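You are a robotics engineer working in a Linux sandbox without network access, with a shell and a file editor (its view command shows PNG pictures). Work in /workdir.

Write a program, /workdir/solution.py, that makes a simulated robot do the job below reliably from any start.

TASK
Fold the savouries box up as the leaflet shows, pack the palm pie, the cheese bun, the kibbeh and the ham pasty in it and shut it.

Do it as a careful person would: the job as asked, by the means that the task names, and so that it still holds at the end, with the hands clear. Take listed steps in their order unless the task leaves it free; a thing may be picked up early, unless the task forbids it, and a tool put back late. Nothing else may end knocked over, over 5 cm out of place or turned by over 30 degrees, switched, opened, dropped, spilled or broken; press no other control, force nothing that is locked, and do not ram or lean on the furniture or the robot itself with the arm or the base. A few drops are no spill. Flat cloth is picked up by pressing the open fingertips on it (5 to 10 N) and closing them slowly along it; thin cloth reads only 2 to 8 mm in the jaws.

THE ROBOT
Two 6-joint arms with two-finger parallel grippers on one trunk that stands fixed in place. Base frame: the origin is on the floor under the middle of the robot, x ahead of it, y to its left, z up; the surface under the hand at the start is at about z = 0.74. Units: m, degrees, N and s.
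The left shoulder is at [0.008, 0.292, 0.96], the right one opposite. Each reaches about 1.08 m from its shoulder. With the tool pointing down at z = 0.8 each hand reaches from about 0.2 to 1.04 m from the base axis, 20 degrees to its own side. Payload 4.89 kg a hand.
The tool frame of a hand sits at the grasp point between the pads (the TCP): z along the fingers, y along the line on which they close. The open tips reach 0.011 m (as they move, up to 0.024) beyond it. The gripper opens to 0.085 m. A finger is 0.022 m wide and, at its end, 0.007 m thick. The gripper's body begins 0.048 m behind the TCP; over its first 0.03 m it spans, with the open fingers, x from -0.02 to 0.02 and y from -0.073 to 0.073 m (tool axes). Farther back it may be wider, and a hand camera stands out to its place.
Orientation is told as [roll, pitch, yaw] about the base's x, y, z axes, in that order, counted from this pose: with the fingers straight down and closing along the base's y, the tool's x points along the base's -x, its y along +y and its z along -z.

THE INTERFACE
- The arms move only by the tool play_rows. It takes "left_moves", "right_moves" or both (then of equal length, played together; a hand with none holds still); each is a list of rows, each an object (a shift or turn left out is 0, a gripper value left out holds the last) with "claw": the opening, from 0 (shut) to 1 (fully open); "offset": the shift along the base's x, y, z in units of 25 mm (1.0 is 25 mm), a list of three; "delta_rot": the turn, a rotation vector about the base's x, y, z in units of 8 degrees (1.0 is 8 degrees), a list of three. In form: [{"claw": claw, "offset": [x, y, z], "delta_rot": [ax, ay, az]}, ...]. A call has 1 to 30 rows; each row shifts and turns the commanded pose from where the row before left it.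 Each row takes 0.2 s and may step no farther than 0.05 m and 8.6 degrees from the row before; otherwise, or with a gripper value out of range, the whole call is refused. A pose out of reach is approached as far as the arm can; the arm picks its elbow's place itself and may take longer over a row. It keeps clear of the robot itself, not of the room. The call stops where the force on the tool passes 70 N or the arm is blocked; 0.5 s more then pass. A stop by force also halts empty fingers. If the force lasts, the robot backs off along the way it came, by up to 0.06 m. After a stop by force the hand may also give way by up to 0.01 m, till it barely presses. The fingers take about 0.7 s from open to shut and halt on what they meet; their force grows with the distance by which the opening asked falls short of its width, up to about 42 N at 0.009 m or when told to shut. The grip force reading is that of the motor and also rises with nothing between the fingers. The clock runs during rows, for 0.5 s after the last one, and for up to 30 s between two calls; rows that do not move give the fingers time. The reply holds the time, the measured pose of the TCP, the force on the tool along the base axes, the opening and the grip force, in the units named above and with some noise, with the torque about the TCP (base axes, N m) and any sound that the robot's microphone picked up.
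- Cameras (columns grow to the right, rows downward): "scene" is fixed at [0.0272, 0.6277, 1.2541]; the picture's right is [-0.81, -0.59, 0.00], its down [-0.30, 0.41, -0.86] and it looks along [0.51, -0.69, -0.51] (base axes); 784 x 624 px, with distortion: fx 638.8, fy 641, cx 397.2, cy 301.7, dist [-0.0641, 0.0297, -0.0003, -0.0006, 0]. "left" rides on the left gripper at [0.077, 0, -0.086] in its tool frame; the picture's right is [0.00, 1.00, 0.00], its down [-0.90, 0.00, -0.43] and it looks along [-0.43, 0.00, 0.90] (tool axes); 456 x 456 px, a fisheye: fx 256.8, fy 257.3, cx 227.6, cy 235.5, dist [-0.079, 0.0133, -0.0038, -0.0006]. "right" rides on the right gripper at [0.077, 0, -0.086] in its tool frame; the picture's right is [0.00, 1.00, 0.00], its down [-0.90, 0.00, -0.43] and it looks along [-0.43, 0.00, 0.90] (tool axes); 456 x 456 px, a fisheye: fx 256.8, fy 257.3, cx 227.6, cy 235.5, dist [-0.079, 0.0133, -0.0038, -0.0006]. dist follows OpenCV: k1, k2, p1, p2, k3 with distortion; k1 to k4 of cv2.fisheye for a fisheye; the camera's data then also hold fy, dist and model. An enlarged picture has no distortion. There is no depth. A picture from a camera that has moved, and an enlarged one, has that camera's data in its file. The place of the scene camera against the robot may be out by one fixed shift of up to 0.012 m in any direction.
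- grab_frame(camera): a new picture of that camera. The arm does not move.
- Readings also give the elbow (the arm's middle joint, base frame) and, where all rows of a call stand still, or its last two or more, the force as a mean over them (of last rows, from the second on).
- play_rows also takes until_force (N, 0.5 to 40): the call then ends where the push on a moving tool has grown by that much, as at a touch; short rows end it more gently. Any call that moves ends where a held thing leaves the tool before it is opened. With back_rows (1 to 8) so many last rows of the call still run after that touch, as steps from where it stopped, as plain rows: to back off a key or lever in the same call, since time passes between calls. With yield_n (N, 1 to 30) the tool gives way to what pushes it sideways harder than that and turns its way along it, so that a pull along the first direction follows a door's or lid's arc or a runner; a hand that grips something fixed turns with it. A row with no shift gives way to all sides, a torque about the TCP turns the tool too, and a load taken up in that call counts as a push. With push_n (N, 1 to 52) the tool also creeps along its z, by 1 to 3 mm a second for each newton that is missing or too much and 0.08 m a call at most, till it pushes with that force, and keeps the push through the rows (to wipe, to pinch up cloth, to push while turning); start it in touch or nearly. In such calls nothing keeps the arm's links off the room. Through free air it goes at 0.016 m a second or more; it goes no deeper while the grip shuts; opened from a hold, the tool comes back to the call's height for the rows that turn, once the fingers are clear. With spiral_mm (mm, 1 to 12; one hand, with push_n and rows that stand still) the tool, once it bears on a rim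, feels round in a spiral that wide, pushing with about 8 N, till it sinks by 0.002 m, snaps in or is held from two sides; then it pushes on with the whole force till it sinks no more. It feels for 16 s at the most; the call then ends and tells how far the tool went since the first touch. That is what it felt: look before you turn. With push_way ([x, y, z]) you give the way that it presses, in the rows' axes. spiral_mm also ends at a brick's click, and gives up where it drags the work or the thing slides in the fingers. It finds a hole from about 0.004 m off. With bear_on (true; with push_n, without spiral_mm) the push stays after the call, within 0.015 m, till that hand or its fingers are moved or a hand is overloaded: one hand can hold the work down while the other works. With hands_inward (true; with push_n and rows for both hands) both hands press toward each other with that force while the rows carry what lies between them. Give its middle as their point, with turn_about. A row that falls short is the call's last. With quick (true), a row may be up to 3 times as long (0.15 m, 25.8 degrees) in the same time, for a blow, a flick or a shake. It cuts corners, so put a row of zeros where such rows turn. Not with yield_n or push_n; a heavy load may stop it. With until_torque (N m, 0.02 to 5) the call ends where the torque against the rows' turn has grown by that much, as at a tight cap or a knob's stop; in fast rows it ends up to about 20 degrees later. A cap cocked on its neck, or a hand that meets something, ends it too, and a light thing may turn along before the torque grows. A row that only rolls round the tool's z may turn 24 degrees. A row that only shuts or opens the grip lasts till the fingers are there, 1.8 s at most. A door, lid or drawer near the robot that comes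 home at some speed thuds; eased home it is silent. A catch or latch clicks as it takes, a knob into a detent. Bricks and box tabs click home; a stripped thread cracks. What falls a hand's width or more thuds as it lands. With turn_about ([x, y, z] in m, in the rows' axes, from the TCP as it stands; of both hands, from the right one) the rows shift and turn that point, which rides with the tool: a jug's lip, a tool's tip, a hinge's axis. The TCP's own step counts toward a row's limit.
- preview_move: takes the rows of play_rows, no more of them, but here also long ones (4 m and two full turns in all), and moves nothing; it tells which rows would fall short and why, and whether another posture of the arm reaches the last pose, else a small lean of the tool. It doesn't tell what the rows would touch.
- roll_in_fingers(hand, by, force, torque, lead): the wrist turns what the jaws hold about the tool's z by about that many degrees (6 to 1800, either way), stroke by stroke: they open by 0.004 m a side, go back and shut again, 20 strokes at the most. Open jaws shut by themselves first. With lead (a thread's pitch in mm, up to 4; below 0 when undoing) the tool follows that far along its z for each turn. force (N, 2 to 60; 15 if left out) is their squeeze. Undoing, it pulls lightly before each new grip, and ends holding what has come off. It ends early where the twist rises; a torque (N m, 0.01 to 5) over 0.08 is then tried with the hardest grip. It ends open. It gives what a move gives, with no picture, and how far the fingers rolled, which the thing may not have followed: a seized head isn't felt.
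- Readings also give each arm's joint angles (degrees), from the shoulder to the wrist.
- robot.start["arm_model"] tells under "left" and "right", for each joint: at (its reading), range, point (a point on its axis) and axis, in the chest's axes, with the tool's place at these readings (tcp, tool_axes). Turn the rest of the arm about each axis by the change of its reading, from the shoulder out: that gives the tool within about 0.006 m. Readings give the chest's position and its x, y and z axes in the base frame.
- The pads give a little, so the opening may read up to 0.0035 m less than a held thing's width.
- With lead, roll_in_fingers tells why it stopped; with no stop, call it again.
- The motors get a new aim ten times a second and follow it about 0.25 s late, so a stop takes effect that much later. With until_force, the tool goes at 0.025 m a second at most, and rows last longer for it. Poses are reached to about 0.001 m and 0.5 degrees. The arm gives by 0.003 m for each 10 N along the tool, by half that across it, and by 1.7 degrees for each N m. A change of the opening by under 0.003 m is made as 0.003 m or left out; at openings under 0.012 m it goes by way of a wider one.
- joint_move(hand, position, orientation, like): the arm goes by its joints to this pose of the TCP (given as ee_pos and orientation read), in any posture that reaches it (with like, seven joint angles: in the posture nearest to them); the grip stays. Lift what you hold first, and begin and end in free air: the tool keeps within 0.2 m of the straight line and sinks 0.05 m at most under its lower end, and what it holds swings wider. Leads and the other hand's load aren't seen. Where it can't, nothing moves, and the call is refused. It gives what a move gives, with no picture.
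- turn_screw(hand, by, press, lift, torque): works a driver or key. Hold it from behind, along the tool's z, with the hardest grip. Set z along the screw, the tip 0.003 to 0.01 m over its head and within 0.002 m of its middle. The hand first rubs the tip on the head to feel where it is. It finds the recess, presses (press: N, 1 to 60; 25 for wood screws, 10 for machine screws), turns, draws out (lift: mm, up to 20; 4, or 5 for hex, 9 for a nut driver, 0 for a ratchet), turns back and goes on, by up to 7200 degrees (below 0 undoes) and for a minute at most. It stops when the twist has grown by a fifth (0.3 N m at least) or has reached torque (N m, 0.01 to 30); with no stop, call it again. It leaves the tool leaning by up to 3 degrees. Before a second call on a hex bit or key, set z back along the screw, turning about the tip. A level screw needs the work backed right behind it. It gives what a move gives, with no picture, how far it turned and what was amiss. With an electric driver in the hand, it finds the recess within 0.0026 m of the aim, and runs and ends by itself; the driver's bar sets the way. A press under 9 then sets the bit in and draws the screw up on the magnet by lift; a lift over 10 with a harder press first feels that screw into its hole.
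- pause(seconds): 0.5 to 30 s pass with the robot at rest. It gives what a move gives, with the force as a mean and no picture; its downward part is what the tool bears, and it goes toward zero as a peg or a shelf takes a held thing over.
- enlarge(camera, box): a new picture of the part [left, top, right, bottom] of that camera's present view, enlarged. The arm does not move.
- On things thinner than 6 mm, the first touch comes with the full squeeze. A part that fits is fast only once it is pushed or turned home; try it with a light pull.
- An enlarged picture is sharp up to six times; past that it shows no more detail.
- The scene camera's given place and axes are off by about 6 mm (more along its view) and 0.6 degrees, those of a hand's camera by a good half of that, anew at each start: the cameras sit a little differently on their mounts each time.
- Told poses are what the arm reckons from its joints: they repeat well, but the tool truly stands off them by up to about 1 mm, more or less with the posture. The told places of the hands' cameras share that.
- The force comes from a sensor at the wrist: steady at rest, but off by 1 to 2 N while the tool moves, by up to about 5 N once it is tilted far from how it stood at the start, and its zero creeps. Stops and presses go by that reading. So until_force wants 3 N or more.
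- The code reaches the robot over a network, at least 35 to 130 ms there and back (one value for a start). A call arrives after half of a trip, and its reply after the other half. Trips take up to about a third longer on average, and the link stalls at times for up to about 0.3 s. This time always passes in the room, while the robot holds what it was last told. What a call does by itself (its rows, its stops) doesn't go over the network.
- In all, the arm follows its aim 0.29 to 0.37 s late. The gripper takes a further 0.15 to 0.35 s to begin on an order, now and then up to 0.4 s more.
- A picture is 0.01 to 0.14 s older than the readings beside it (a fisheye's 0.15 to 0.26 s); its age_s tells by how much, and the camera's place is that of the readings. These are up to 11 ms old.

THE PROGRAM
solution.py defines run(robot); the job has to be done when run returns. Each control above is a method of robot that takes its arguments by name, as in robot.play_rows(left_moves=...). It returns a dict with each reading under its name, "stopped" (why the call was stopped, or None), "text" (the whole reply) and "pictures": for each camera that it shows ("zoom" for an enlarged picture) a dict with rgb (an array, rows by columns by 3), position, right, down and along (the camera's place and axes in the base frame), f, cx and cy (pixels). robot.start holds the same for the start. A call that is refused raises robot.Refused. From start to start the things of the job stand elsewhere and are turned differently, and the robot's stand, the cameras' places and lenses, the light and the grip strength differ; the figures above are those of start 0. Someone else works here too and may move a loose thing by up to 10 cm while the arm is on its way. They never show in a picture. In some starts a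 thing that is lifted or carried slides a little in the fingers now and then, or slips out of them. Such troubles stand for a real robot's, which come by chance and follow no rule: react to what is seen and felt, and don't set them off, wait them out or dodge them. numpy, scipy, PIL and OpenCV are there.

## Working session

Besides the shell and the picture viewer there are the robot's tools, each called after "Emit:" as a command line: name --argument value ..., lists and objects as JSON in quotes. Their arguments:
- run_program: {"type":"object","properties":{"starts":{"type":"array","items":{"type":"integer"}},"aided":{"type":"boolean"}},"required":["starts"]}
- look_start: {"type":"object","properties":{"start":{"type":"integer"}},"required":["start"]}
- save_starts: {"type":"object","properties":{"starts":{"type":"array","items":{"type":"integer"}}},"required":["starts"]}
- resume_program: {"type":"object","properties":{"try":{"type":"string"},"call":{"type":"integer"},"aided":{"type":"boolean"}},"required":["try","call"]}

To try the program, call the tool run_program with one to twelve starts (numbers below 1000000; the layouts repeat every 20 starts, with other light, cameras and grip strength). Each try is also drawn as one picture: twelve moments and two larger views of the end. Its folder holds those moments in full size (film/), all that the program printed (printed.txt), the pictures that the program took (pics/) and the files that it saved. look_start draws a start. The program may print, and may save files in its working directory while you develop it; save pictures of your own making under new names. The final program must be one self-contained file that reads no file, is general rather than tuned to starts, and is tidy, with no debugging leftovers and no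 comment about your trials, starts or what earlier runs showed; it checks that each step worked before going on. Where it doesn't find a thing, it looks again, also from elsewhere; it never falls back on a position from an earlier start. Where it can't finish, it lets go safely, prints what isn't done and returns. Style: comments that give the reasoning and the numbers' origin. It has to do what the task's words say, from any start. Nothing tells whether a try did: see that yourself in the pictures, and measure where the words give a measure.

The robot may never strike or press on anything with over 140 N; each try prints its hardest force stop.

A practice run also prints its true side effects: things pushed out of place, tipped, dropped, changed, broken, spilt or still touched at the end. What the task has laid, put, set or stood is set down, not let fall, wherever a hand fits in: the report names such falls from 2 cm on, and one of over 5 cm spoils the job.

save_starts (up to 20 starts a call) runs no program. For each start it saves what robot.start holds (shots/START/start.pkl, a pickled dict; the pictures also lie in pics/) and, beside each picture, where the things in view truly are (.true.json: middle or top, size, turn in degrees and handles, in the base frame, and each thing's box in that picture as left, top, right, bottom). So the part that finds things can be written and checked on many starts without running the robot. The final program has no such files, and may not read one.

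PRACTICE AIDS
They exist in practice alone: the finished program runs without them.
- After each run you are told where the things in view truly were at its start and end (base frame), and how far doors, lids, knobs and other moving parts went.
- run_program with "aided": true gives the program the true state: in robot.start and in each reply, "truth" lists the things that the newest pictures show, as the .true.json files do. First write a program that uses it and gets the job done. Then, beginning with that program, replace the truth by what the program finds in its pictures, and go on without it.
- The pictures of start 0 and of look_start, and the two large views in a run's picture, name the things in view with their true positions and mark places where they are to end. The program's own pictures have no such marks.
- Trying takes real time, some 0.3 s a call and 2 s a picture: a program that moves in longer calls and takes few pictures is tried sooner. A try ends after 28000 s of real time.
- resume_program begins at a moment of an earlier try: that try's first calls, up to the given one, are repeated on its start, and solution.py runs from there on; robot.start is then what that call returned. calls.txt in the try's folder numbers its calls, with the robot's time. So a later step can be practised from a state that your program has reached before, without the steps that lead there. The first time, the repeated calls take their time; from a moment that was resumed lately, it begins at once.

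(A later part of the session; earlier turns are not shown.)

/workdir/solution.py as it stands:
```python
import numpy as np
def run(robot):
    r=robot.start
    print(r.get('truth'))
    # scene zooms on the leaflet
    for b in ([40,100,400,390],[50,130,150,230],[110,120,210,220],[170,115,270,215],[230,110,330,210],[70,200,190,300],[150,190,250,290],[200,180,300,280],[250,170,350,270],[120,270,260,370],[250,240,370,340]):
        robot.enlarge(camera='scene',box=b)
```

Emit:
run_program --starts '[2]' --aided true

```text
start 2: the program ran to its end; ended at 1 s after 11 calls; force stops 0; side effects: none; picture: runs/002_start2/film.png
truly, at the start (base frame, m): savouries box middle [0.436, 0.221, 0.741], turned -7.0 degrees; palm pie middle [0.511, -0.176, 0.758], turned 117.0 degrees; savouries box inside top [0.436, 0.223, 0.743], turned -7.0 degrees; cheese bun middle [0.474, -0.101, 0.758], turned 117.0 degrees; kibbeh middle [0.436, -0.214, 0.758], turned -163.0 degrees; ham pasty middle [0.399, -0.139, 0.755], turned -143.0 degrees; savouries box leaflet middle [0.743, 0.182, 0.873], turned -92.0 degrees; savouries box right front ear middle [0.531, 0.101, 0.741], turned to -0.0 degrees (shut 90.0, open 0.0); savouries box right side middle [0.544, 0.208, 0.741], turned to -0.0 degrees (shut 90.0, open 0.0); small baking tray middle [0.455, -0.157, 0.744], turned 117.0 degrees; savouries box front wall middle [0.423, 0.113, 0.741], turned to -0.0 degrees (shut 90.0, open 0.0); savouries box wall top middle [0.42, 0.084, 0.741], turned to -0.0 degrees (shut 90.0, open 0.0); savouries box right back ear middle [0.556, 0.315, 0.741], turned to 0.0 degrees (shut 90.0, open 0.0); savouries box inner wall middle [0.416, 0.055, 0.741], turned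 to -0.0 degrees (shut 90.0, open 0.0); savouries box back wall middle [0.449, 0.328, 0.741], turned to -0.0 degrees (shut 90.0, open 0.0); savouries box left front ear middle [0.316, 0.127, 0.741], turned to -0.0 degrees (shut 90.0, open 0.0)
truly, at the end (base frame, m): savouries box middle [0.436, 0.221, 0.741], turned -7.0 degrees; palm pie middle [0.511, -0.176, 0.758], turned 117.0 degrees; savouries box inside top [0.436, 0.223, 0.743], turned -7.0 degrees; cheese bun middle [0.474, -0.101, 0.758], turned 117.0 degrees; kibbeh middle [0.436, -0.214, 0.758], turned -163.0 degrees; ham pasty middle [0.399, -0.139, 0.755], turned -143.0 degrees; savouries box leaflet middle [0.743, 0.182, 0.873], turned -92.0 degrees; savouries box right front ear middle [0.531, 0.101, 0.741], turned to -0.0 degrees (shut 90.0, open 0.0); savouries box right side middle [0.544, 0.208, 0.741], turned to -0.0 degrees (shut 90.0, open 0.0); small baking tray middle [0.455, -0.157, 0.744], turned 117.0 degrees; savouries box front wall middle [0.423, 0.113, 0.741], turned to -0.0 degrees (shut 90.0, open 0.0); savouries box wall top middle [0.42, 0.084, 0.741], turned to -0.0 degrees (shut 90.0, open 0.0); savouries box right back ear middle [0.556, 0.315, 0.741], turned to 0.0 degrees (shut 90.0, open 0.0); savouries box inner wall middle [0.416, 0.055, 0.741], turned to -0.0 degrees (shut 90.0, open 0.0); savouries box back wall middle [0.449, 0.328, 0.741], turned to -0.0 degrees (shut 90.0, open 0.0); savouries box left front ear middle [0.316, 0.127, 0.741], turned to -0.0 degrees (shut 90.0, open 0.0)
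truly, parts that move: savouries box right front ear turns from 90 (shut) to 0 (open) degrees: -0 at the start, -0 to -0 on the way, -0 at the end; savouries box right side turns from 90 (shut) to 0 (open) degrees: -0 at the start, -0 to -0 on the way, -0 at the end; savouries box front wall turns from 90 (shut) to 0 (open) degrees: -0 at the start, -0 to -0 on the way, -0 at the end; savouries box wall top turns from 90 (shut) to 0 (open) degrees: -0 at the start, -0 to -0 on the way, -0 at the end; savouries box right back ear turns from 90 (shut) to 0 (open) degrees: 0 at the start, 0 to 0 on the way, 0 at the end; savouries box inner wall turns from 90 (shut) to 0 (open) degrees: -0 at the start, -0 to -0 on the way, -0 at the end; savouries box back wall turns from 90 (shut) to 0 (open) degrees: -0 at the start, -0 to -0 on the way, -0 at the end; savouries box left front ear turns from 90 (shut) to 0 (open) degrees: -0 at the start, -0 to -0 on the way, -0 at the end
0.744, 0.772]}, {'name': 'savouries box inside', 'top': [0.436, 0.223, 0.743], 'size': [0.136, 0.126], 'yaw': -7.0}, {'name': 'cheese bun', 'centre': [0.474, -0.101, 0.758], 'size': [0.045, 0.045, 0.029], 'yaw': 117.0, 'tilt': 0, 'foot_top_z': [0.744, 0.773]}, {'name': 'kibbeh', 'centre': [0.436, -0.214, 0.758], 'size': [0.062, 0.033, 0.029], 'yaw': -163.0, 'tilt': 0, 'foot_top_z': [0.744, 0.773]}, {'name': 'ham pasty', 'centre': [0.399, -0.139, 0.755], 'size': [0.062, 0.037, 0.023], 'yaw': -143.0, 'tilt': 0, 'foot_top_z': [0.744, 0.767]}, {'name': 'savouries box leaflet', 'centre': [0.743, 0.182, 0.873], 'size': [0.42, 0.193, 0.265], 'yaw': -92.0, 'tilt': 0, 'foot_top_z': [0.74, 1.005]}, {'name': 'savouries box right front ear', 'centre': [0.531, 0.101, 0.741], 'handles': [[0.524, 0.079, 0.741]], 'moves':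 'turns', 'axis': [-0.99, 0.12, 0.0], 'pivot': [0.535, 0.13, 0.741], 'now': -0.0, 'shut_open': [90.0, 0.0]}, {'name': 'savouries box right side', 'centre': [0.544, 0.208, 0.741], 'moves': 'turns', 'axis': [-0.12, -0.99, 0.0], 'pivot': [0.517, 0.211, 0.741], 'now': -0.0, 'shut_open': [90.0, 0.0]}, {'name': 'small baking tray', 'centre': [0.455, -0.157, 0.744], 'size': [0.18, 0.18, 0.008], 'yaw': 117.0, 'tilt': 0, 'foot_top_z': [0.74, 0.748]}, {'name': 'savouries box front wall', 'centre': [0.423, 0.113, 0.741], 'moves': 'turns', 'axis': [-0.99, 0.12, 0.0], 'pivot': [0.426, 0.14, 0.741], 'now': -0.0, 'shut_open': [90.0, 0.0]}, {'name': 'savouries box wall top', 'centre': [0.42, 0.084, 0.741], 'moves': 'turns', 'axis': [-0.99, 0.12, 0.0], 'pivot': [0.42, 0.087, 0.741], 'now': -0.0, 'shut_open': [90.0, 0.0]}, {'name': 'savouries box right back ear', 'centre': [0.556, 0.315, 0.741], 'handles': [[0.555, 0.338, 0.741]], 'moves': 'turns', 'axis': [0.99, -0.12, 0.0], 'pivot': [0.553, 0.286, 0.741], 'now': 0.0, 'shut_open': [90.0, 0.0]}, {'name': 'savouries box inner wall', 'centre': [0.416, 0.055, 0.741], 'handles': [[0.414, 0.037, 0.741]], 'moves': 'turns', 'axis': [-0.99, 0.12, 0.0], 'pivot': [0.419, 0.081, 0.741], 'now': -0.0, 'shut_open': [90.0, 0.0]}, {'name': 'savouries box back wall', 'centre': [0.449, 0.328, 0.741], 'moves': 'turns', 'axis': [0.99, -0.12, 0.0], 'pivot': [0.446, 0.302, 0.741], 'now': -0.0, 'shut_open': [90.0, 0.0]}, {'name': 'savouries box left front ear', 'centre': [0.316, 0.127, 0.741], 'handles': [[0.324, 0.103, 0.741]], 'moves': 'turns', 'axis': [-0.99, 0.12, 0.0], 'pivot': [0.319, 0.156, 0.741], 'now': -0.0, 'shut_open': [90.0, 0.0]}]
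```

```bash
cd /workdir; ls -R runs/002_start2 | head -70; cat runs/002_start2/calls.txt; cat runs/002_start2/pics/001*.json
```

```text
runs/002_start2:
calls.txt
film
film.png
pics
printed.txt
solution.py

runs/002_start2/film:
00_0s.png
01_0s.png
02_0s.png
03_0s.png
04_0s.png
05_0s.png
06_1s.png
07_1s.png
08_1s.png
09_1s.png
10_1s.png
11_1s.png

runs/002_start2/pics:
000_left.json
000_left.png
000_right.json
000_right.png
000_scene.json
000_scene.png
001_zoom.json
001_zoom.png
002_zoom.json
002_zoom.png
003_zoom.json
003_zoom.png
004_zoom.json
004_zoom.png
005_zoom.json
005_zoom.png
006_zoom.json
006_zoom.png
007_zoom.json
007_zoom.png
008_zoom.json
008_zoom.png
009_zoom.json
009_zoom.png
010_zoom.json
010_zoom.png
011_zoom.json
011_zoom.png
1 0.1 s enlarge
2 0.2 s enlarge
3 0.3 s enlarge
4 0.5 s enlarge
5 0.6 s enlarge
6 0.7 s enlarge
7 0.8 s enlarge
8 0.9 s enlarge
9 1.0 s enlarge
10 1.1 s enlarge
11 1.2 s enlarge
{"position": [-0.0866, 0.8639, 1.1327], "right": [-0.7924, -0.61, 0.0], "down": [-0.2038, 0.2647, -0.9426], "along": [0.575, -0.7469, -0.334], "f": 1705.0, "cx": 777.7, "cy": 438.0, "age_s": 0.093}
```

View /workdir/runs/002_start2/pics/001_zoom.png

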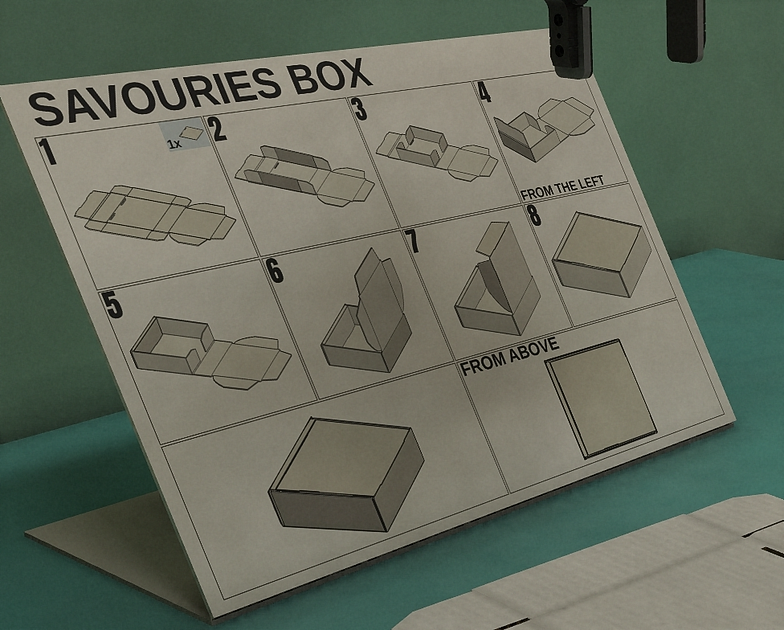

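```bash
cd /workdir; python3 -c "
from PIL import Image, ImageOps
W=Image.new('RGB',(4*500,2*500))
for i in range(8):
    im=Image.open(f'runs/002_start2/pics/{i+2:03d}_zoom.png'); print(im.size)
    im=ImageOps.autocontrast(im.convert('RGB')).resize((500,500))
    W.paste(im,((i%4)*500,(i//4)*500))
W.save('my/leaf.png')
"
```

```text
(784, 630)
(784, 630)
(784, 630)
(784, 630)
(784, 630)
(784, 630)
(784, 630)
(784, 630)
```

View /workdir/my/leaf.png

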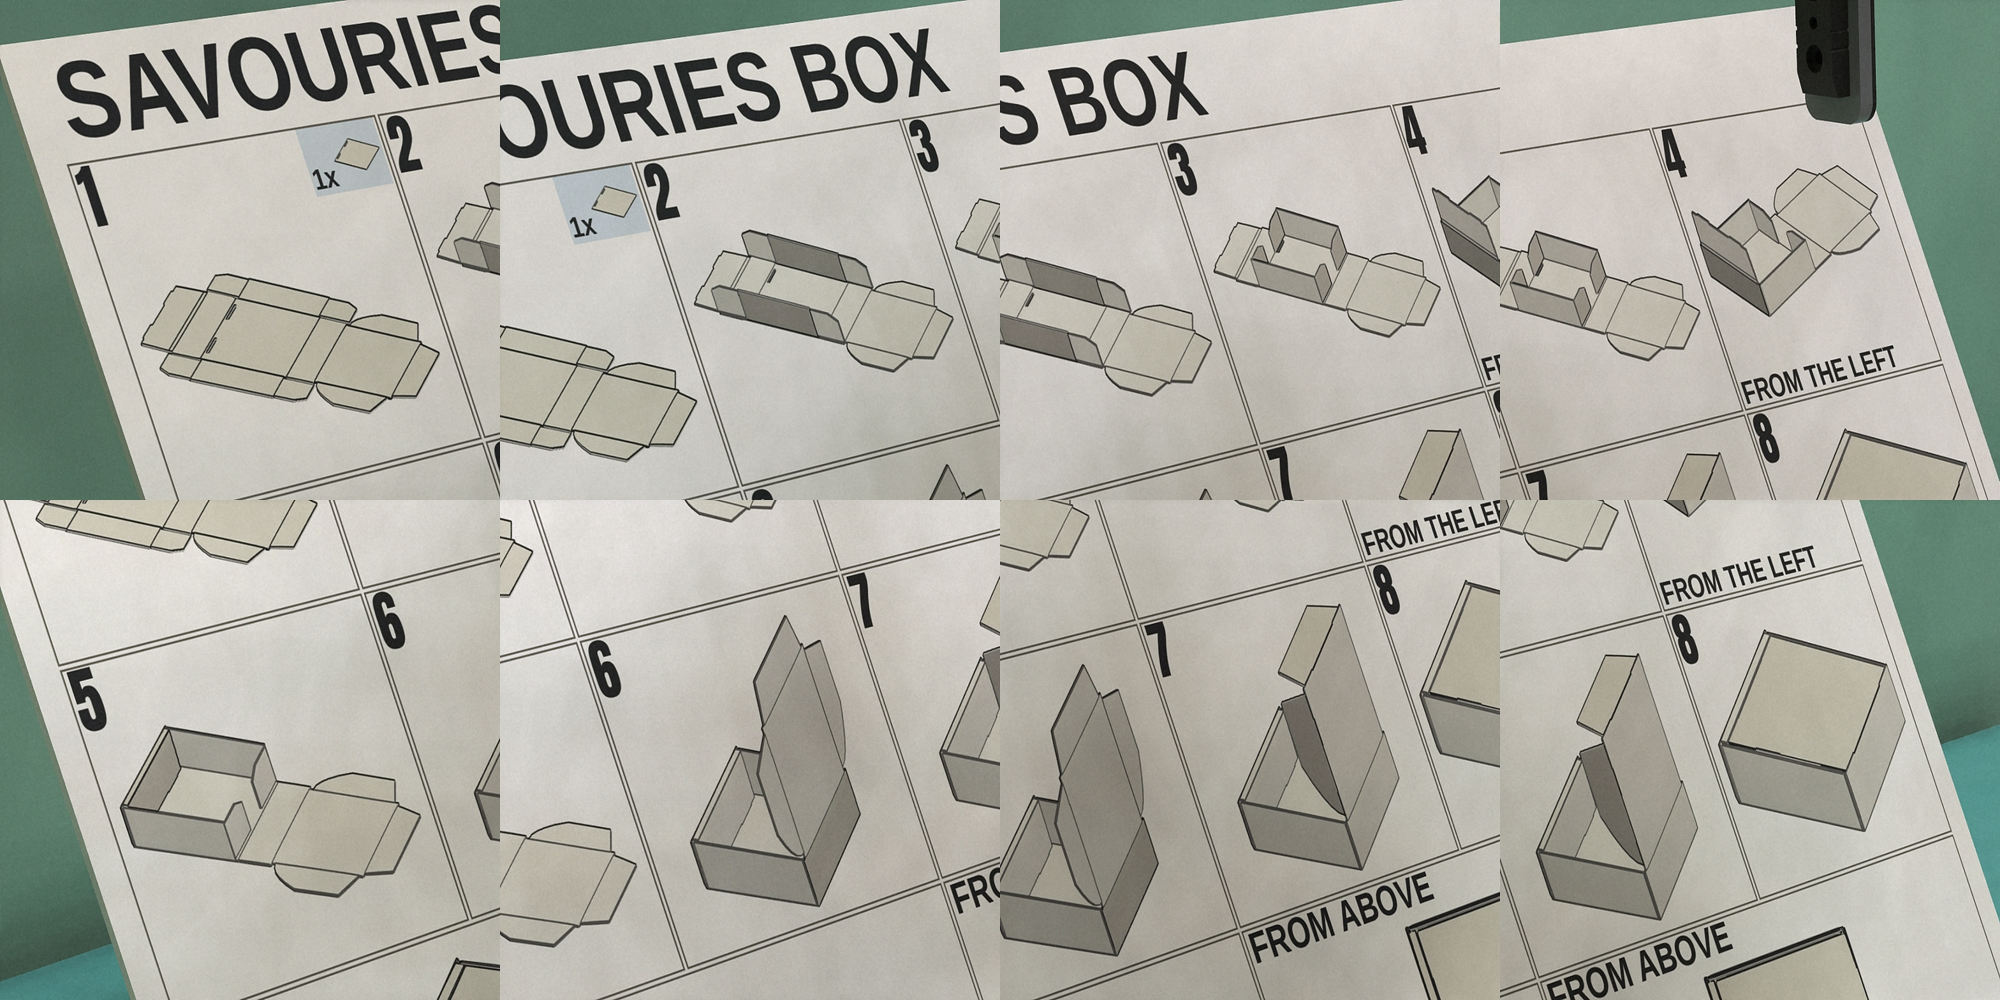

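Emit:
look_start --start 1

```text
clock: 0.0
left_ee_pos: [0.6742, 0.2428, 1.0262]
left_orientation: [0.0, 0.0, 0.0]
left_force: [0.0, 0.0, 0.0]
left_moment: [0.0, 0.0, 0.0]
left_gripper_width: 0.0853
left_finger_force: 0.0
left_joint angles: [4.0, 19.8, 0.0, 83.8, 103.6, 90.0, 4.0]
left_elbow: [0.2031, 0.4032, 1.3599]
right_ee_pos: [0.7102, -0.2594, 0.9778]
right_orientation: [0.0, 0.0, 0.0]
right_force: [0.0, 0.0, 0.0]
right_moment: [0.0, 0.0, 0.0]
right_gripper_width: 0.0853
right_finger_force: 0.2
right_joint angles: [2.3, 25.7, 0.0, 82.7, 108.4, 90.0, 2.3]
right_elbow: [0.244, -0.4058, 1.3429]
chest position: [-0.0001, 0.0001, 0.96]
chest axes: [[1.0, 0.0, 0.0], [0.0, 1.0, 0.0], [0.0, 0.0, 1.0]]
pictures: runs/003_start1/pics/000_scene.png, runs/003_start1/pics/000_right.png, runs/003_start1/pics/000_left.png
```

```bash
mkdir -p /workdir/dev; cd /workdir; cat > dev/lib.py <<'E'
import numpy as np, time
from scipy.spatial.transform import Rotation as Rot, Slerp
np.set_printoptions(precision=4,suppress=True,linewidth=200)
R0=np.diag([-1.,1.,-1.])
def rv(axis,deg):
    a=np.array(axis,float); return Rot.from_rotvec(a/np.linalg.norm(a)*np.radians(deg)).as_matrix()
def Rx(d): return rv([1,0,0],d)
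def Ry(d): return rv([0,1,0],d)
def Rz(d): return rv([0,0,1],d)
def ori2R(o): return Rot.from_euler('xyz',o,degrees=True).as_matrix()@R0
def R2ori(R): return Rot.from_matrix(R@R0).as_euler('xyz',degrees=True)
def V(*a): return np.array(a,float)
class Rig:
    def __init__(s,robot):
        s.robot=robot; s.r=robot.start; s.T={}; s.cmd={}; s.claw={}
        s.sync(); s.note(s.r)
        for h in ('left','right'): s.claw[h]=min(1,max(0,s.r[h+'_gripper_width']/0.085))
    def meas(s,h): return np.array(s.r[h+'_ee_pos']),ori2R(s.r[h+'_orientation'])
    def sync(s,hs=('left','right')):
        for h in hs: s.cmd[h]=s.meas(h)
    def note(s,r):
        s.fresh=set()
        for t in r.get('truth') or []:
            n=t['name'].replace('savouries box ',''); s.T[n]=t; s.fresh.add(n)
    def box(s):
        b=s.T['savouries box']; return np.array([*b['centre'][:2],0.74]),Rz(b['yaw'])
    def angles(s):
        ab=lambda n:''.join(w[0] for w in n.split()).upper() if ' ' in n else n
        return ' '.join(f"{ab(n)}={t['now']:.0f}" for n,t in sorted(s.T.items()) if 'now' in t and n in s.fresh and abs(t['now'])>0.6)
    def log(s,tag,hs=('left','right')):
        r=s.r; c,B=s.box(); o=f"[{r['clock']:.1f}] {tag}:"
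        for h in hs:
            p,R=s.meas(h)
            o+=f" {h[0].upper()} p={((p-c)@B*1000).round(1)} F={(np.array(r[h+'_force'])@B).round(1)} w={r[h+'_gripper_width']*1000:.1f}/{r[h+'_finger_force']:.0f}"
        b=s.T['savouries box']
        print(o,'| box',b['centre'],b['yaw'],b['tilt'],'|',s.angles(),'| STOP '+str(r['stopped']) if r['stopped'] else '', ('| '+[l for l in r['text'].split('\n') if 'sound' in l][0]) if 'sound' in r['text'] else '')
    def path(s,h,wps,step,rstep):
        p,R=s.cmd[h]; out=[]
        for w in wps:
            q,Q=w[0],w[1]; c=w[2] if len(w)>2 else None
            q=p if q is None else np.array(q,float); Q=R if Q is None else Q
            d=Rot.from_matrix(Q@R.T).as_rotvec()
            n=max(1,int(np.ceil(np.linalg.norm(q-p)/step-1e-6)),int(np.ceil(np.degrees(np.linalg.norm(d))/rstep-1e-6)))
            for i in range(1,n+1): out.append((p+(q-p)*i/n,Rot.from_rotvec(d*i/n).as_matrix()@R,c))
            p,R=q,Q
        return out
    def go(s,left=None,right=None,step=0.04,rstep=8,**kw):
        P={h:s.path(h,w,step,rstep) for h,w in (('left',left),('right',right)) if w}
        n=max(len(v) for v in P.values())
        for v in P.values(): v+= [(v[-1][0],v[-1][1],None)]*(n-len(v))
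        for i in range(0,n,30):
            a={}
            for h,v in P.items():
                rows=[]; p,R=s.cmd[h]
                for q,Q,c in v[i:i+30]:
                    row={'offset':((q-p)/0.025).tolist(),'delta_rot':(np.degrees(Rot.from_matrix(Q@R.T).as_rotvec())/8).tolist()}
                    if c is not None: row['claw']=float(c); s.claw[h]=c
                    rows.append(row); p,R=q,Q
                a[h+'_moves']=rows; s.cmd[h]=(p,R)
            s.r=s.robot.play_rows(**a,**kw); s.note(s.r)
            if s.r['stopped'] or 'push_n' in kw:
                s.sync(P.keys())
                if s.r['stopped']: return s.r
        return s.r
    def look(s,cam):
        r=s.robot.grab_frame(camera=cam); s.note(r); return r['pictures'][cam]
    def zoom(s,cam,box):
        r=s.robot.enlarge(camera=cam,box=[int(x) for x in box]); s.note(r); return r['pictures']['zoom']
E
cat > dev/mk.sh <<'E'
#!/bin/sh
# builds solution.py from the library and one experiment
cat /workdir/dev/lib.py /workdir/dev/$1.py > /workdir/solution.py; python3 -m py_compile /workdir/solution.py
E
chmod +x dev/mk.sh
cat > dev/e1.py <<'E'
def run(robot):
    g=Rig(robot); c,B=g.box()
    W=lambda x,y,z:c+B@V(x,y,z)/1000
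    g.log('start')
    g.go(left=[(W(0,300,250),B@Ry(25)@R0)],right=[(W(0,-150,250),B@Ry(25)@R0)])
    print(g.r['text']); print(g.r.keys(), g.r['pictures'].keys())
    g.log('a')
    g.look('left'); g.look('right')
    g.go(left=[(W(-20,230,120),B@Ry(25)@R0)],right=[(W(-20,-90,120),B@Ry(25)@R0)])
    g.look('left'); g.look('right')
    g.zoom('left',[40,20,416,322]); g.zoom('right',[40,20,416,322])
    g.go(left=[(W(0,211,40),B@R0,0)],right=[(W(0,0,40),B@R0,0)])
    g.log('b')
    g.go(right=[(W(0,0,10),None)],step=0.003,until_force=4)
    print(g.r['text']); g.log('touch')
    g.look('scene')
    g.go(right=[(None,None)]*3); g.log('still')
    g.go(right=[(g.cmd['right'][0]-V(0,0,.002),None)]); g.log('2mm')
    g.go(right=[(None,None)]*3); g.log('still')
    g.go(right=[(g.cmd['right'][0]-V(0,0,.002),None)]); g.log('2mm')
    g.go(right=[(None,None)]*3); g.log('still')
    g.go(right=[(None,None)]*3); g.log('still')
    g.zoom('scene',[250,150,600,430])
E
dev/mk.sh e1
```

```text
(no output)
```

Emit:
run_program --starts '[1]' --aided true

```text
start 1: the program ran to its end; ended at 17 s after 18 calls; force stops 0; side effects: pp box is still touched; picture: runs/004_start1/film.png
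truly, at the start (base frame, m): savouries box middle [0.422, 0.183, 0.741], turned -4.0 degrees; palm pie middle [0.463, -0.229, 0.758], turned 45.0 degrees; savouries box inside top [0.422, 0.185, 0.743], turned -4.0 degrees; cheese bun middle [0.523, -0.17, 0.758], turned 45.0 degrees; kibbeh middle [0.404, -0.169, 0.758], turned 125.0 degrees; ham pasty middle [0.464, -0.11, 0.755], turned 145.0 degrees; savouries box leaflet middle [0.73, 0.177, 0.873], turned -88.0 degrees; savouries box right back ear middle [0.537, 0.284, 0.741], turned to 0.0 degrees (shut 90.0, open 0.0); savouries box right side middle [0.53, 0.176, 0.741], turned to -0.0 degrees (shut 90.0, open 0.0); savouries box right lid wing middle [0.533, 0.391, 0.741], turned to 0.0 degrees (shut 90.0, open 0.0); small baking tray middle [0.464, -0.169, 0.744], turned 45.0 degrees; savouries box right front ear middle [0.523, 0.069, 0.741], turned to -0.0 degrees (shut 90.0, open 0.0); savouries box back wall middle [0.429, 0.291, 0.741], turned to -0.0 degrees (shut 90.0, open 0.0); savouries box lid middle [0.435, 0.394, 0.741], turned to 0.0 degrees (shut 90.0, open 0.0); savouries box front wall middle [0.416, 0.075, 0.741], turned to -0.0 degrees (shut 90.0, open 0.0); savouries box wall top middle [0.414, 0.045, 0.741], turned to -0.0 degrees (shut 90.0, open 0.0)
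truly, at the end (base frame, m): savouries box middle [0.422, 0.183, 0.741], turned -4.0 degrees; palm pie middle [0.463, -0.229, 0.758], turned 45.0 degrees; savouries box inside top [0.422, 0.185, 0.743], turned -4.0 degrees; cheese bun middle [0.523, -0.17, 0.758], turned 45.0 degrees; kibbeh middle [0.404, -0.169, 0.758], turned 125.0 degrees; ham pasty middle [0.464, -0.11, 0.755], turned 145.0 degrees; savouries box lid middle [0.435, 0.394, 0.741], turned to -0.0 degrees (shut 90.0, open 0.0); savouries box right lid wing middle [0.533, 0.391, 0.741], turned to 0.0 degrees (shut 90.0, open 0.0); savouries box left lid wing middle [0.338, 0.403, 0.741], turned to 0.0 degrees (shut 90.0, open 0.0); savouries box lid flap middle [0.442, 0.492, 0.741], turned to -0.0 degrees (shut 90.0, open 0.0); savouries box back wall middle [0.429, 0.291, 0.741], turned to 0.0 degrees (shut 90.0, open 0.0); savouries box front wall middle [0.416, 0.075, 0.741], turned to -0.0 degrees (shut 90.0, open 0.0); savouries box right side middle [0.53, 0.176, 0.741], turned to 0.0 degrees (shut 90.0, open 0.0); savouries box left side middle [0.314, 0.19, 0.741], turned to 0.0 degrees (shut 90.0, open 0.0); savouries box wall top middle [0.414, 0.045, 0.741], turned to -0.0 degrees (shut 90.0, open 0.0); savouries box right back ear middle [0.537, 0.284, 0.741], turned to 0.0 degrees (shut 90.0, open 0.0)
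truly, parts that move: savouries box right back ear turns from 90 (shut) to 0 (open) degrees: 0 at the start, 0 to 0 on the way, 0 at the end; savouries box right side turns from 90 (shut) to 0 (open) degrees: -0 at the start, -0 to -0 on the way, 0 at the end; savouries box right lid wing turns from 90 (shut) to 0 (open) degrees: 0 at the start, 0 to 0 on the way, 0 at the end; savouries box right front ear turns from 90 (shut) to 0 (open) degrees: -0 at the start, -0 to -0 on the way, -0 at the end; savouries box back wall turns from 90 (shut) to 0 (open) degrees: -0 at the start, -0 to -0 on the way, 0 at the end; savouries box lid turns from 90 (shut) to 0 (open) degrees: 0 at the start, 0 to 0 on the way, -0 at the end; savouries box front wall turns from 90 (shut) to 0 (open) degrees: -0 at the start, -0 to -0 on the way, -0 at the end; savouries box wall top turns from 90 (shut) to 0 (open) degrees: -0 at the start, -0 to -0 on the way, -0 at the end
 'truth', 'pictures']) dict_keys([])
[3.0] a: L p=[ -0.4 299.7 250.8] F=[ 0.4 -2.8  1.9] w=85.3/0 R p=[  -1.2 -149.6  250. ] F=[-0.3 -0.3 -0.3] w=85.3/0 | box [0.422, 0.183, 0.741] -4.0 0 |   
[7.5] b: L p=[  0.2 210.8  40.3] F=[-0.6 -0.  -0.5] w=0.0/26 R p=[ 0.  -0.2 39.8] F=[0.  0.  0.1] w=0.0/26 | box [0.422, 0.183, 0.741] -4.0 0 |   
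clock: 9.5
left_ee_pos: [0.4369, 0.3934, 0.7803]
left_orientation: [0.2, -0.1, -4.2]
left_force: [-0.7, 0.1, -0.7]
left_moment: [-0.03, -0.06, 0.02]
left_gripper_width: 0.0
left_finger_force: 26.4
left_joint angles: [-16.6, 11.5, 0.0, 143.2, 154.9, 90.1, -20.8]
left_elbow: [0.1428, 0.4383, 1.3761]
right_ee_pos: [0.4221, 0.1827, 0.7672]
right_orientation: [0.1, 0.1, -4.0]
right_force: [0.5, 0.1, 1.3]
right_moment: [0.01, 0.04, 0.01]
right_gripper_width: 0.0
right_finger_force: 22.8
right_joint angles: [48.0, 43.9, 0.0, 87.1, 131.0, 89.8, 51.9]
right_elbow: [0.2519, -0.197, 1.2661]
right joints allow a turn about the tool's z of: [120.0, -220.0]
chest position: [-0.0001, 0.0001, 0.96]
chest axes: [[1.0, 0.0, 0.0], [0.0, 1.0, 0.0], [0.0, 0.0, 1.0]]
stopped in row 7 (right hand): the force on the tool changed by as much as was asked; the commanded pose now lies on the row's line, as far along as the tool got
[9.5] touch: L p=[  0.2 210.9  40.3] F=[-0.7  0.1 -0.7] w=0.0/26 R p=[ 0.1 -0.3 27.2] F=[0.5 0.1 1.3] w=0.0/23 | box [0.422, 0.183, 0.741] -4.0 0 |  | STOP stopped in row 7 (right hand): the force on the tool changed by as much as was asked; the commanded pose now lies on the row's line, as far along as the tool got 
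[11.0] still: L p=[  0.2 210.9  40.3] F=[-0.6  0.1 -0.6] w=0.0/26 R p=[ 0.1 -0.3 27.3] F=[0.3 0.  0.8] w=0.0/23 | box [0.422, 0.183, 0.741] -4.0 0 |   
[12.0] 2mm: L p=[  0.1 210.8  40.4] F=[-0.7  0.1 -0.8] w=0.0/26 R p=[ 0.1 -0.3 27.2] F=[-0.  -1.1  4.8] w=0.0/22 | box [0.422, 0.183, 0.741] -4.0 0 |   
[13.4] still: L p=[  0.1 210.9  40.4] F=[-0.6  0.2 -0.6] w=0.0/26 R p=[ 0.1 -0.3 27.2] F=[-0.2 -1.2  4.8] w=0.0/23 | box [0.422, 0.183, 0.741] -4.0 0 |   
[14.4] 2mm: L p=[ -0.  210.8  40.4] F=[-0.5  0.1 -0.6] w=0.0/26 R p=[ 0.1 -0.3 27.1] F=[-1.2 -2.8  9.2] w=0.0/23 | box [0.422, 0.183, 0.741] -4.0 0 |   
[15.8] still: L p=[ -0.  210.8  40.4] F=[-0.6 -0.  -0.9] w=0.0/27 R p=[ 0.1 -0.3 27.1] F=[-1.  -2.5  9.1] w=0.0/23 | box [0.422, 0.183, 0.741] -4.0 0 |   
[17.2] still: L p=[ -0.  210.8  40.4] F=[-0.7  0.2 -0.4] w=0.0/26 R p=[ 0.1 -0.2 27.1] F=[-1.1 -2.4  8.9] w=0.0/23 | box [0.422, 0.183, 0.741] -4.0 0 |
```

```bash
cd /workdir; d=$(ls -d runs/* | tail -1); cat $d/printed.txt; ls $d/pics; cat $d/calls.txt
```

```text
[0.0] start: L p=[247.4  77.2 286.2] F=[0. 0. 0.] w=85.3/0 R p=[ 318.4 -421.2  237.8] F=[0. 0. 0.] w=85.3/0 | box [0.422, 0.183, 0.741] -4.0 0 |   
clock: 3.0
left_ee_pos: [0.4425, 0.482, 0.9908]
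left_orientation: [0.0, 25.0, -4.1]
left_force: [0.2, -2.8, 1.9]
left_moment: [0.36, -0.05, -0.14]
left_gripper_width: 0.0853
left_finger_force: 0.0
left_joint angles: [-22.3, 1.3, 0.0, 109.1, 87.6, 100.9, -24.3]
left_elbow: [0.071, 0.4171, 1.385]
right_ee_pos: [0.4104, 0.0338, 0.99]
right_orientation: [-0.3, 24.8, -4.1]
right_force: [-0.3, -0.3, -0.3]
right_moment: [0.06, -0.08, -0.04]
right_gripper_width: 0.0853
right_finger_force: 0.0
right_joint angles: [32.6, 21.0, 0.0, 85.6, 86.1, 75.7, 34.0]
right_elbow: [0.185, -0.3319, 1.3569]
left joints allow a turn about the tool's z of: [150.0, -200.0]
right joints allow a turn about the tool's z of: [140.0, -200.0]
chest position: [-0.0002, 0.0001, 0.96]
chest axes: [[1.0, 0.0001, 0.0], [-0.0001, 1.0, 0.0], [0.0, 0.0, 1.0]]
dict_keys(['stopped', 'text', 'clock', 'left_ee_pos', 'left_orientation', 'left_force', 'left_moment', 'left_gripper_width', 'left_finger_force', 'left_joint angles', 'left_elbow', 'right_ee_pos', 'right_orientation', 'right_force', 'right_moment', 'right_gripper_width', 'right_finger_force', 'right_joint angles', 'right_elbow', "left joints allow a turn about the tool's z of", "right joints allow a turn about the tool's z of", 'chest position', 'chest axes', 'truth', 'pictures']) dict_keys([])
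[3.0] a: L p=[ -0.4 299.7 250.8] F=[ 0.4 -2.8  1.9] w=85.3/0 R p=[  -1.2 -149.6  250. ] F=[-0.3 -0.3 -0.3] w=85.3/0 | box [0.422, 0.183, 0.741] -4.0 0 |   
[7.5] b: L p=[  0.2 210.8  40.3] F=[-0.6 -0.  -0.5] w=0.0/26 R p=[ 0.  -0.2 39.8] F=[0.  0.  0.1] w=0.0/26 | box [0.422, 0.183, 0.741] -4.0 0 |   
clock: 9.5
left_ee_pos: [0.4369, 0.3934, 0.7803]
left_orientation: [0.2, -0.1, -4.2]
left_force: [-0.7, 0.1, -0.7]
left_moment: [-0.03, -0.06, 0.02]
left_gripper_width: 0.0
left_finger_force: 26.4
left_joint angles: [-16.6, 11.5, 0.0, 143.2, 154.9, 90.1, -20.8]
left_elbow: [0.1428, 0.4383, 1.3761]
right_ee_pos: [0.4221, 0.1827, 0.7672]
right_orientation: [0.1, 0.1, -4.0]
right_force: [0.5, 0.1, 1.3]
right_moment: [0.01, 0.04, 0.01]
right_gripper_width: 0.0
right_finger_force: 22.8
right_joint angles: [48.0, 43.9, 0.0, 87.1, 131.0, 89.8, 51.9]
right_elbow: [0.2519, -0.197, 1.2661]
right joints allow a turn about the tool's z of: [120.0, -220.0]
chest position: [-0.0001, 0.0001, 0.96]
chest axes: [[1.0, 0.0, 0.0], [0.0, 1.0, 0.0], [0.0, 0.0, 1.0]]
stopped in row 7 (right hand): the force on the tool changed by as much as was asked; the commanded pose now lies on the row's line, as far along as the tool got
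[9.5] touch: L p=[  0.2 210.9  40.3] F=[-0.7  0.1 -0.7] w=0.0/26 R p=[ 0.1 -0.3 27.2] F=[0.5 0.1 1.3] w=0.0/23 | box [0.422, 0.183, 0.741] -4.0 0 |  | STOP stopped in row 7 (right hand): the force on the tool changed by as much as was asked; the commanded pose now lies on the row's line, as far along as the tool got 
[11.0] still: L p=[  0.2 210.9  40.3] F=[-0.6  0.1 -0.6] w=0.0/26 R p=[ 0.1 -0.3 27.3] F=[0.3 0.  0.8] w=0.0/23 | box [0.422, 0.183, 0.741] -4.0 0 |   
[12.0] 2mm: L p=[  0.1 210.8  40.4] F=[-0.7  0.1 -0.8] w=0.0/26 R p=[ 0.1 -0.3 27.2] F=[-0.  -1.1  4.8] w=0.0/22 | box [0.422, 0.183, 0.741] -4.0 0 |   
[13.4] still: L p=[  0.1 210.9  40.4] F=[-0.6  0.2 -0.6] w=0.0/26 R p=[ 0.1 -0.3 27.2] F=[-0.2 -1.2  4.8] w=0.0/23 | box [0.422, 0.183, 0.741] -4.0 0 |   
[14.4] 2mm: L p=[ -0.  210.8  40.4] F=[-0.5  0.1 -0.6] w=0.0/26 R p=[ 0.1 -0.3 27.1] F=[-1.2 -2.8  9.2] w=0.0/23 | box [0.422, 0.183, 0.741] -4.0 0 |   
[15.8] still: L p=[ -0.  210.8  40.4] F=[-0.6 -0.  -0.9] w=0.0/27 R p=[ 0.1 -0.3 27.1] F=[-1.  -2.5  9.1] w=0.0/23 | box [0.422, 0.183, 0.741] -4.0 0 |   
[17.2] still: L p=[ -0.  210.8  40.4] F=[-0.7  0.2 -0.4] w=0.0/26 R p=[ 0.1 -0.2 27.1] F=[-1.1 -2.4  8.9] w=0.0/23 | box [0.422, 0.183, 0.741] -4.0 0 |   
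000_left.json
000_left.png
000_right.json
000_right.png
000_scene.json
000_scene.png
002_left.json
002_left.png
003_right.json
003_right.png
005_left.json
005_left.png
006_right.json
006_right.png
007_zoom.json
007_zoom.png
009_zoom.json
009_zoom.png
012_scene.json
012_scene.png
020_zoom.json
020_zoom.png
1 3.0 s play_rows
2 3.1 s grab_frame
3 3.2 s grab_frame
4 4.8 s play_rows
5 4.9 s grab_frame
6 5.0 s grab_frame
7 5.1 s enlarge
8 5.2 s enlarge
9 7.5 s play_rows
10 9.5 s play_rows
11 9.6 s grab_frame
12 11.0 s play_rows
13 12.0 s play_rows
14 13.4 s play_rows
15 14.4 s play_rows
16 15.8 s play_rows
17 17.2 s play_rows
18 17.3 s enlarge
```

```bash
cd /workdir; cat > my/vis.py <<'E'
import json,numpy as np,cv2,glob,os
def load(path):
    m=json.load(open(path.replace('.png','.json'))); m['rgb']=cv2.imread(path)[...,::-1].copy()
    for k in ('position','right','down','along'): m[k]=np.array(m[k])
    return m
def project(m,P):
    d=P-m['position']; x,y,z=d@m['right'],d@m['down'],d@m['along']
    k=m.get('dist'); fy=m.get('fy',m['f'])
    if m.get('model')=='fisheye':
        r=np.hypot(x,y)+1e-12; t=np.arctan2(r,z); t2=t*t
        s=t*(1+t2*(k[0]+t2*(k[1]+t2*(k[2]+t2*k[3]))))/r; u,v=x*s,y*s
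    else:
        u,v=x/z,y/z
        if k is not None:
            r2=u*u+v*v; g=1+r2*(k[0]+r2*(k[1]+r2*k[4]))
            u,v=u*g+2*k[2]*u*v+k[3]*(r2+2*u*u),v*g+k[2]*(r2+2*v*v)+2*k[3]*u*v
    return np.stack([m['f']*u+m['cx'],fy*v+m['cy']],-1)
def rect(m,c,yaw,xr,yr,res=0.0005,z=0.743):
    a=np.radians(yaw); X,Y=np.meshgrid(np.arange(xr[0],xr[1],res),np.arange(yr[1],yr[0],-res))
    P=np.stack([c[0]+X*np.cos(a)-Y*np.sin(a),c[1]+X*np.sin(a)+Y*np.cos(a),X*0+z],-1)
    uv=project(m,P).astype(np.float32)
    return cv2.remap(m['rgb'],uv[...,0],uv[...,1],cv2.INTER_CUBIC)
def last(): return sorted(glob.glob('/workdir/runs/*'),key=lambda p:int(os.path.basename(p).split('_')[0]))[-1]
E
python3 - <<'E'
import sys; sys.path.insert(0,'/workdir/my')
from vis import *
d=last()
ims=[]
for n,yr in (('007_zoom',(0.06,0.35)),('009_zoom',(-0.22,0.07))):
    m=load(f'{d}/pics/{n}.png')
    im=rect(m,(0.422,0.183),-4,(-0.15,0.15),yr,res=0.0003).copy()
    im=np.clip((im.astype(float)-40)*1.4,0,255).astype(np.uint8)
    for x in range(-140,150,20):
        u=int((x/1000+0.15)/0.0003); cv2.line(im,(u,0),(u,12),(255,0,0),1); cv2.putText(im,str(x),(u-15,26),0,0.45,(255,0,0),1)
    for y in range(-220,350,20):
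        v=int((yr[1]-y/1000)/0.0003); cv2.line(im,(0,v),(12,v),(255,0,0),1); cv2.putText(im,str(y),(14,v+4),0,0.45,(255,0,0),1)
    ims.append(im[:960,:1000])
cv2.imwrite('/workdir/my/rect.png',np.hstack(ims)[...,::-1])
E
```

```text
(no output)
```

View /workdir/my/rect.png

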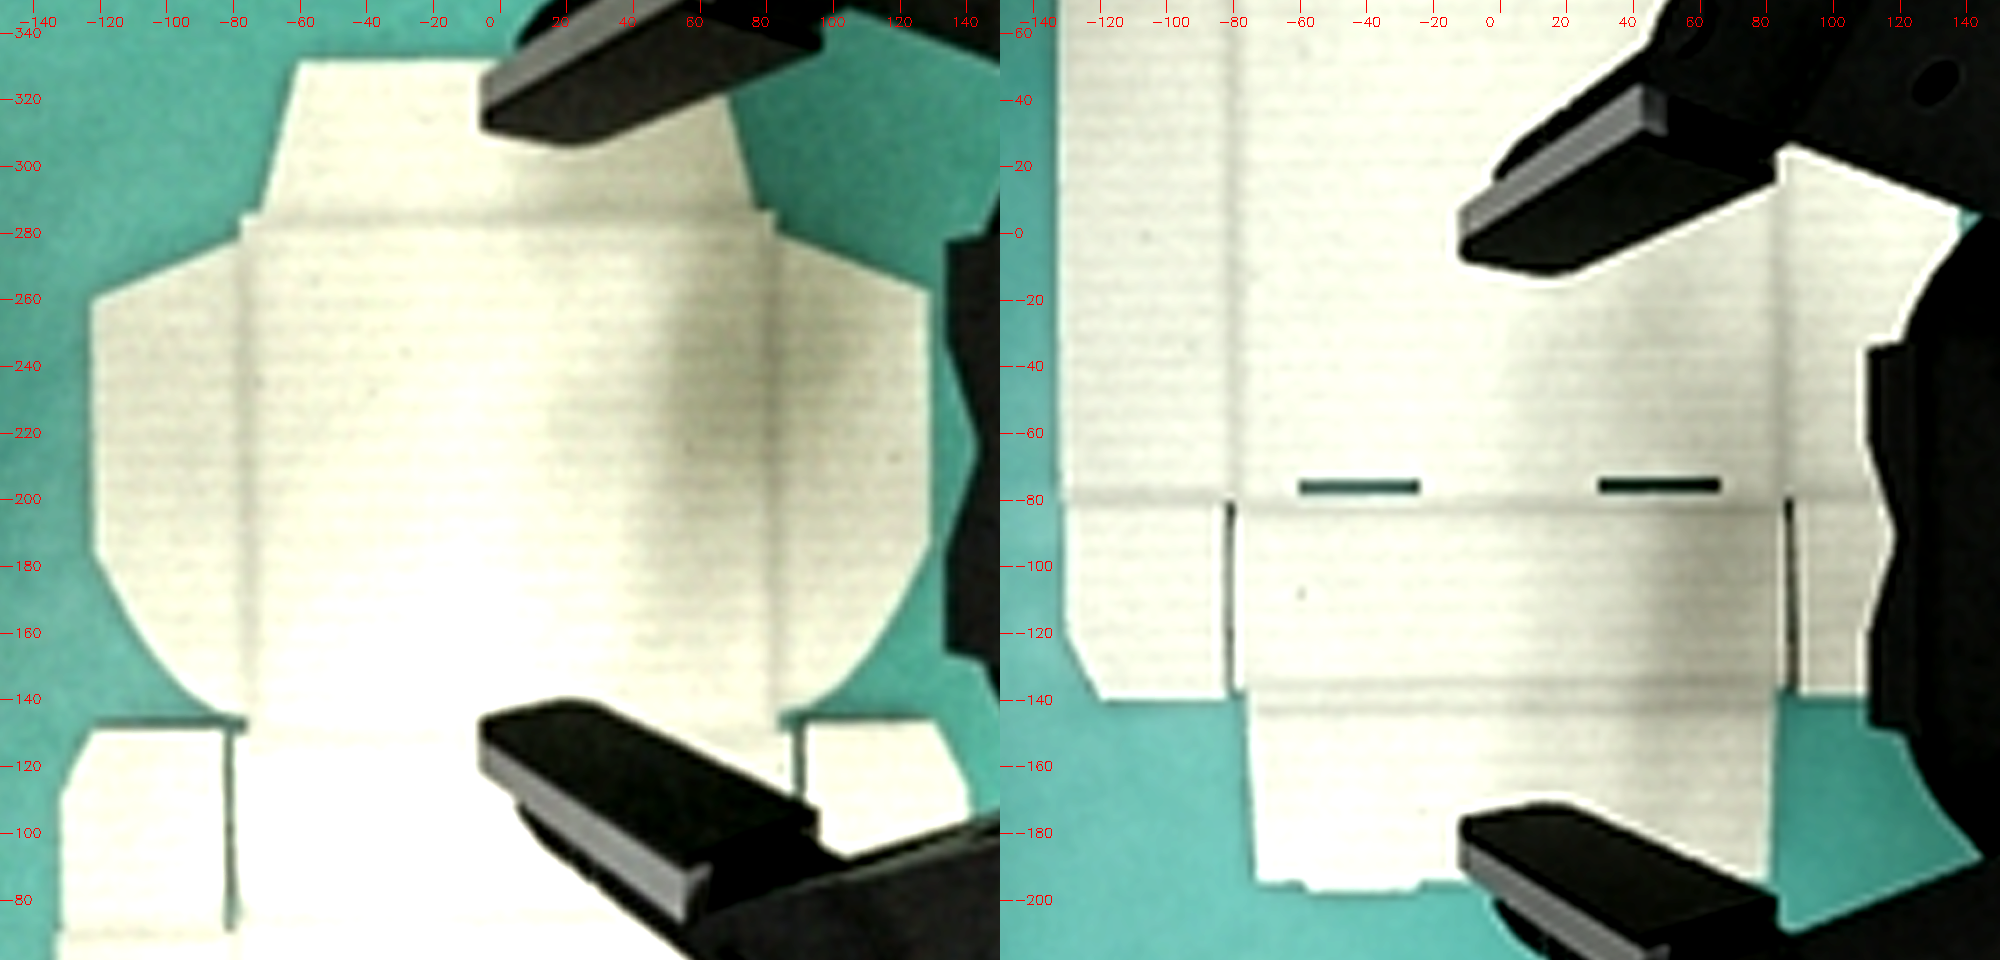

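View /workdir/runs/004_start1/pics/020_zoom.png

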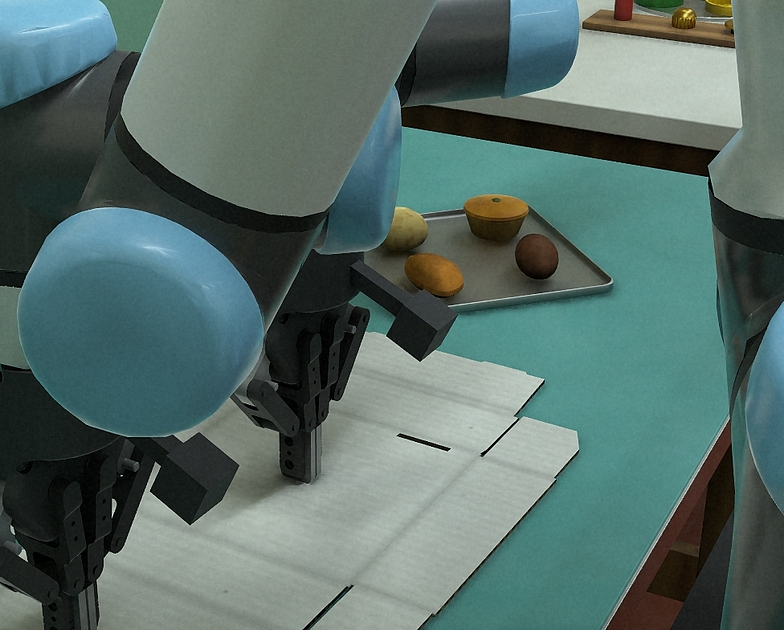

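```bash
cd /workdir; python3 - <<'E'
s=open('dev/lib.py').read()
s=s.replace("np.set_printoptions","_L=open('log.txt','w')\ndef print(*a): _L.write(' '.join(str(x) for x in a)+'\\n'); _L.flush()\nnp.set_printoptions")
s=s.replace("'| STOP '+str(r['stopped']) if","'| STOP '+str(r['stopped'])[:75] if")
open('dev/lib.py','w').write(s)
E
cat > dev/e2.py <<'E'
def run(robot):
    g=Rig(robot); c,B=g.box()
    W=lambda x,y,z:c+B@V(x,y,z)/1000
    def tip(x,y,z,R,claw=None):
        Q=B@R@R0
        return (W(x,y,z)-Q[:,2]*0.0242,Q,claw)
    RR=Rx(15)@Ry(15)   # right leans
    print(RR@R0[:,2])
    g.go(left=[tip(-160,30,60,np.eye(3),0)],right=[tip(40,-50,60,np.eye(3),0)])
    g.go(left=[tip(-152,30,10,np.eye(3))],right=[tip(40,-50,6,np.eye(3))]); g.log('a')
    g.go(right=[tip(40,-50,-3,np.eye(3))],left=[tip(-152,30,0.7,np.eye(3))],step=0.004); g.log('hold')
    g.look('scene')
    g.go(left=[tip(-140,30,0.7,np.eye(3))],step=0.002,until_force=4); g.log('edge')
    p=(g.meas('left')[0]-c)@B*1000; x0=p[0]
    g.go(left=[tip(x0+1,30,0.7,np.eye(3))],step=0.002); g.log('edge+')
    L=53.4
    for a in (3,6,10,15,20,30,45):
        g.go(left=[tip(x0+1+L*(1-np.cos(np.radians(a))),30,0.7+L*np.sin(np.radians(a)),np.eye(3))],step=0.003); g.log(f'a{a}',['left'])
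    g.look('scene'); g.log('x')
    for xx in (-92.5,-80,-70,-60,-50):
        g.go(left=[tip(xx-1.5,30,38,np.eye(3))],step=0.006); g.log(f'x{xx}',['left'])
        g.go(left=[tip(-130,30,38,np.eye(3))],step=0.01); g.log(f'back',['left'])
        robot.pause(seconds=3); g.look('scene'); g.log('  after 3 s',[])
E
dev/mk.sh e2
```

```text
(no output)
```

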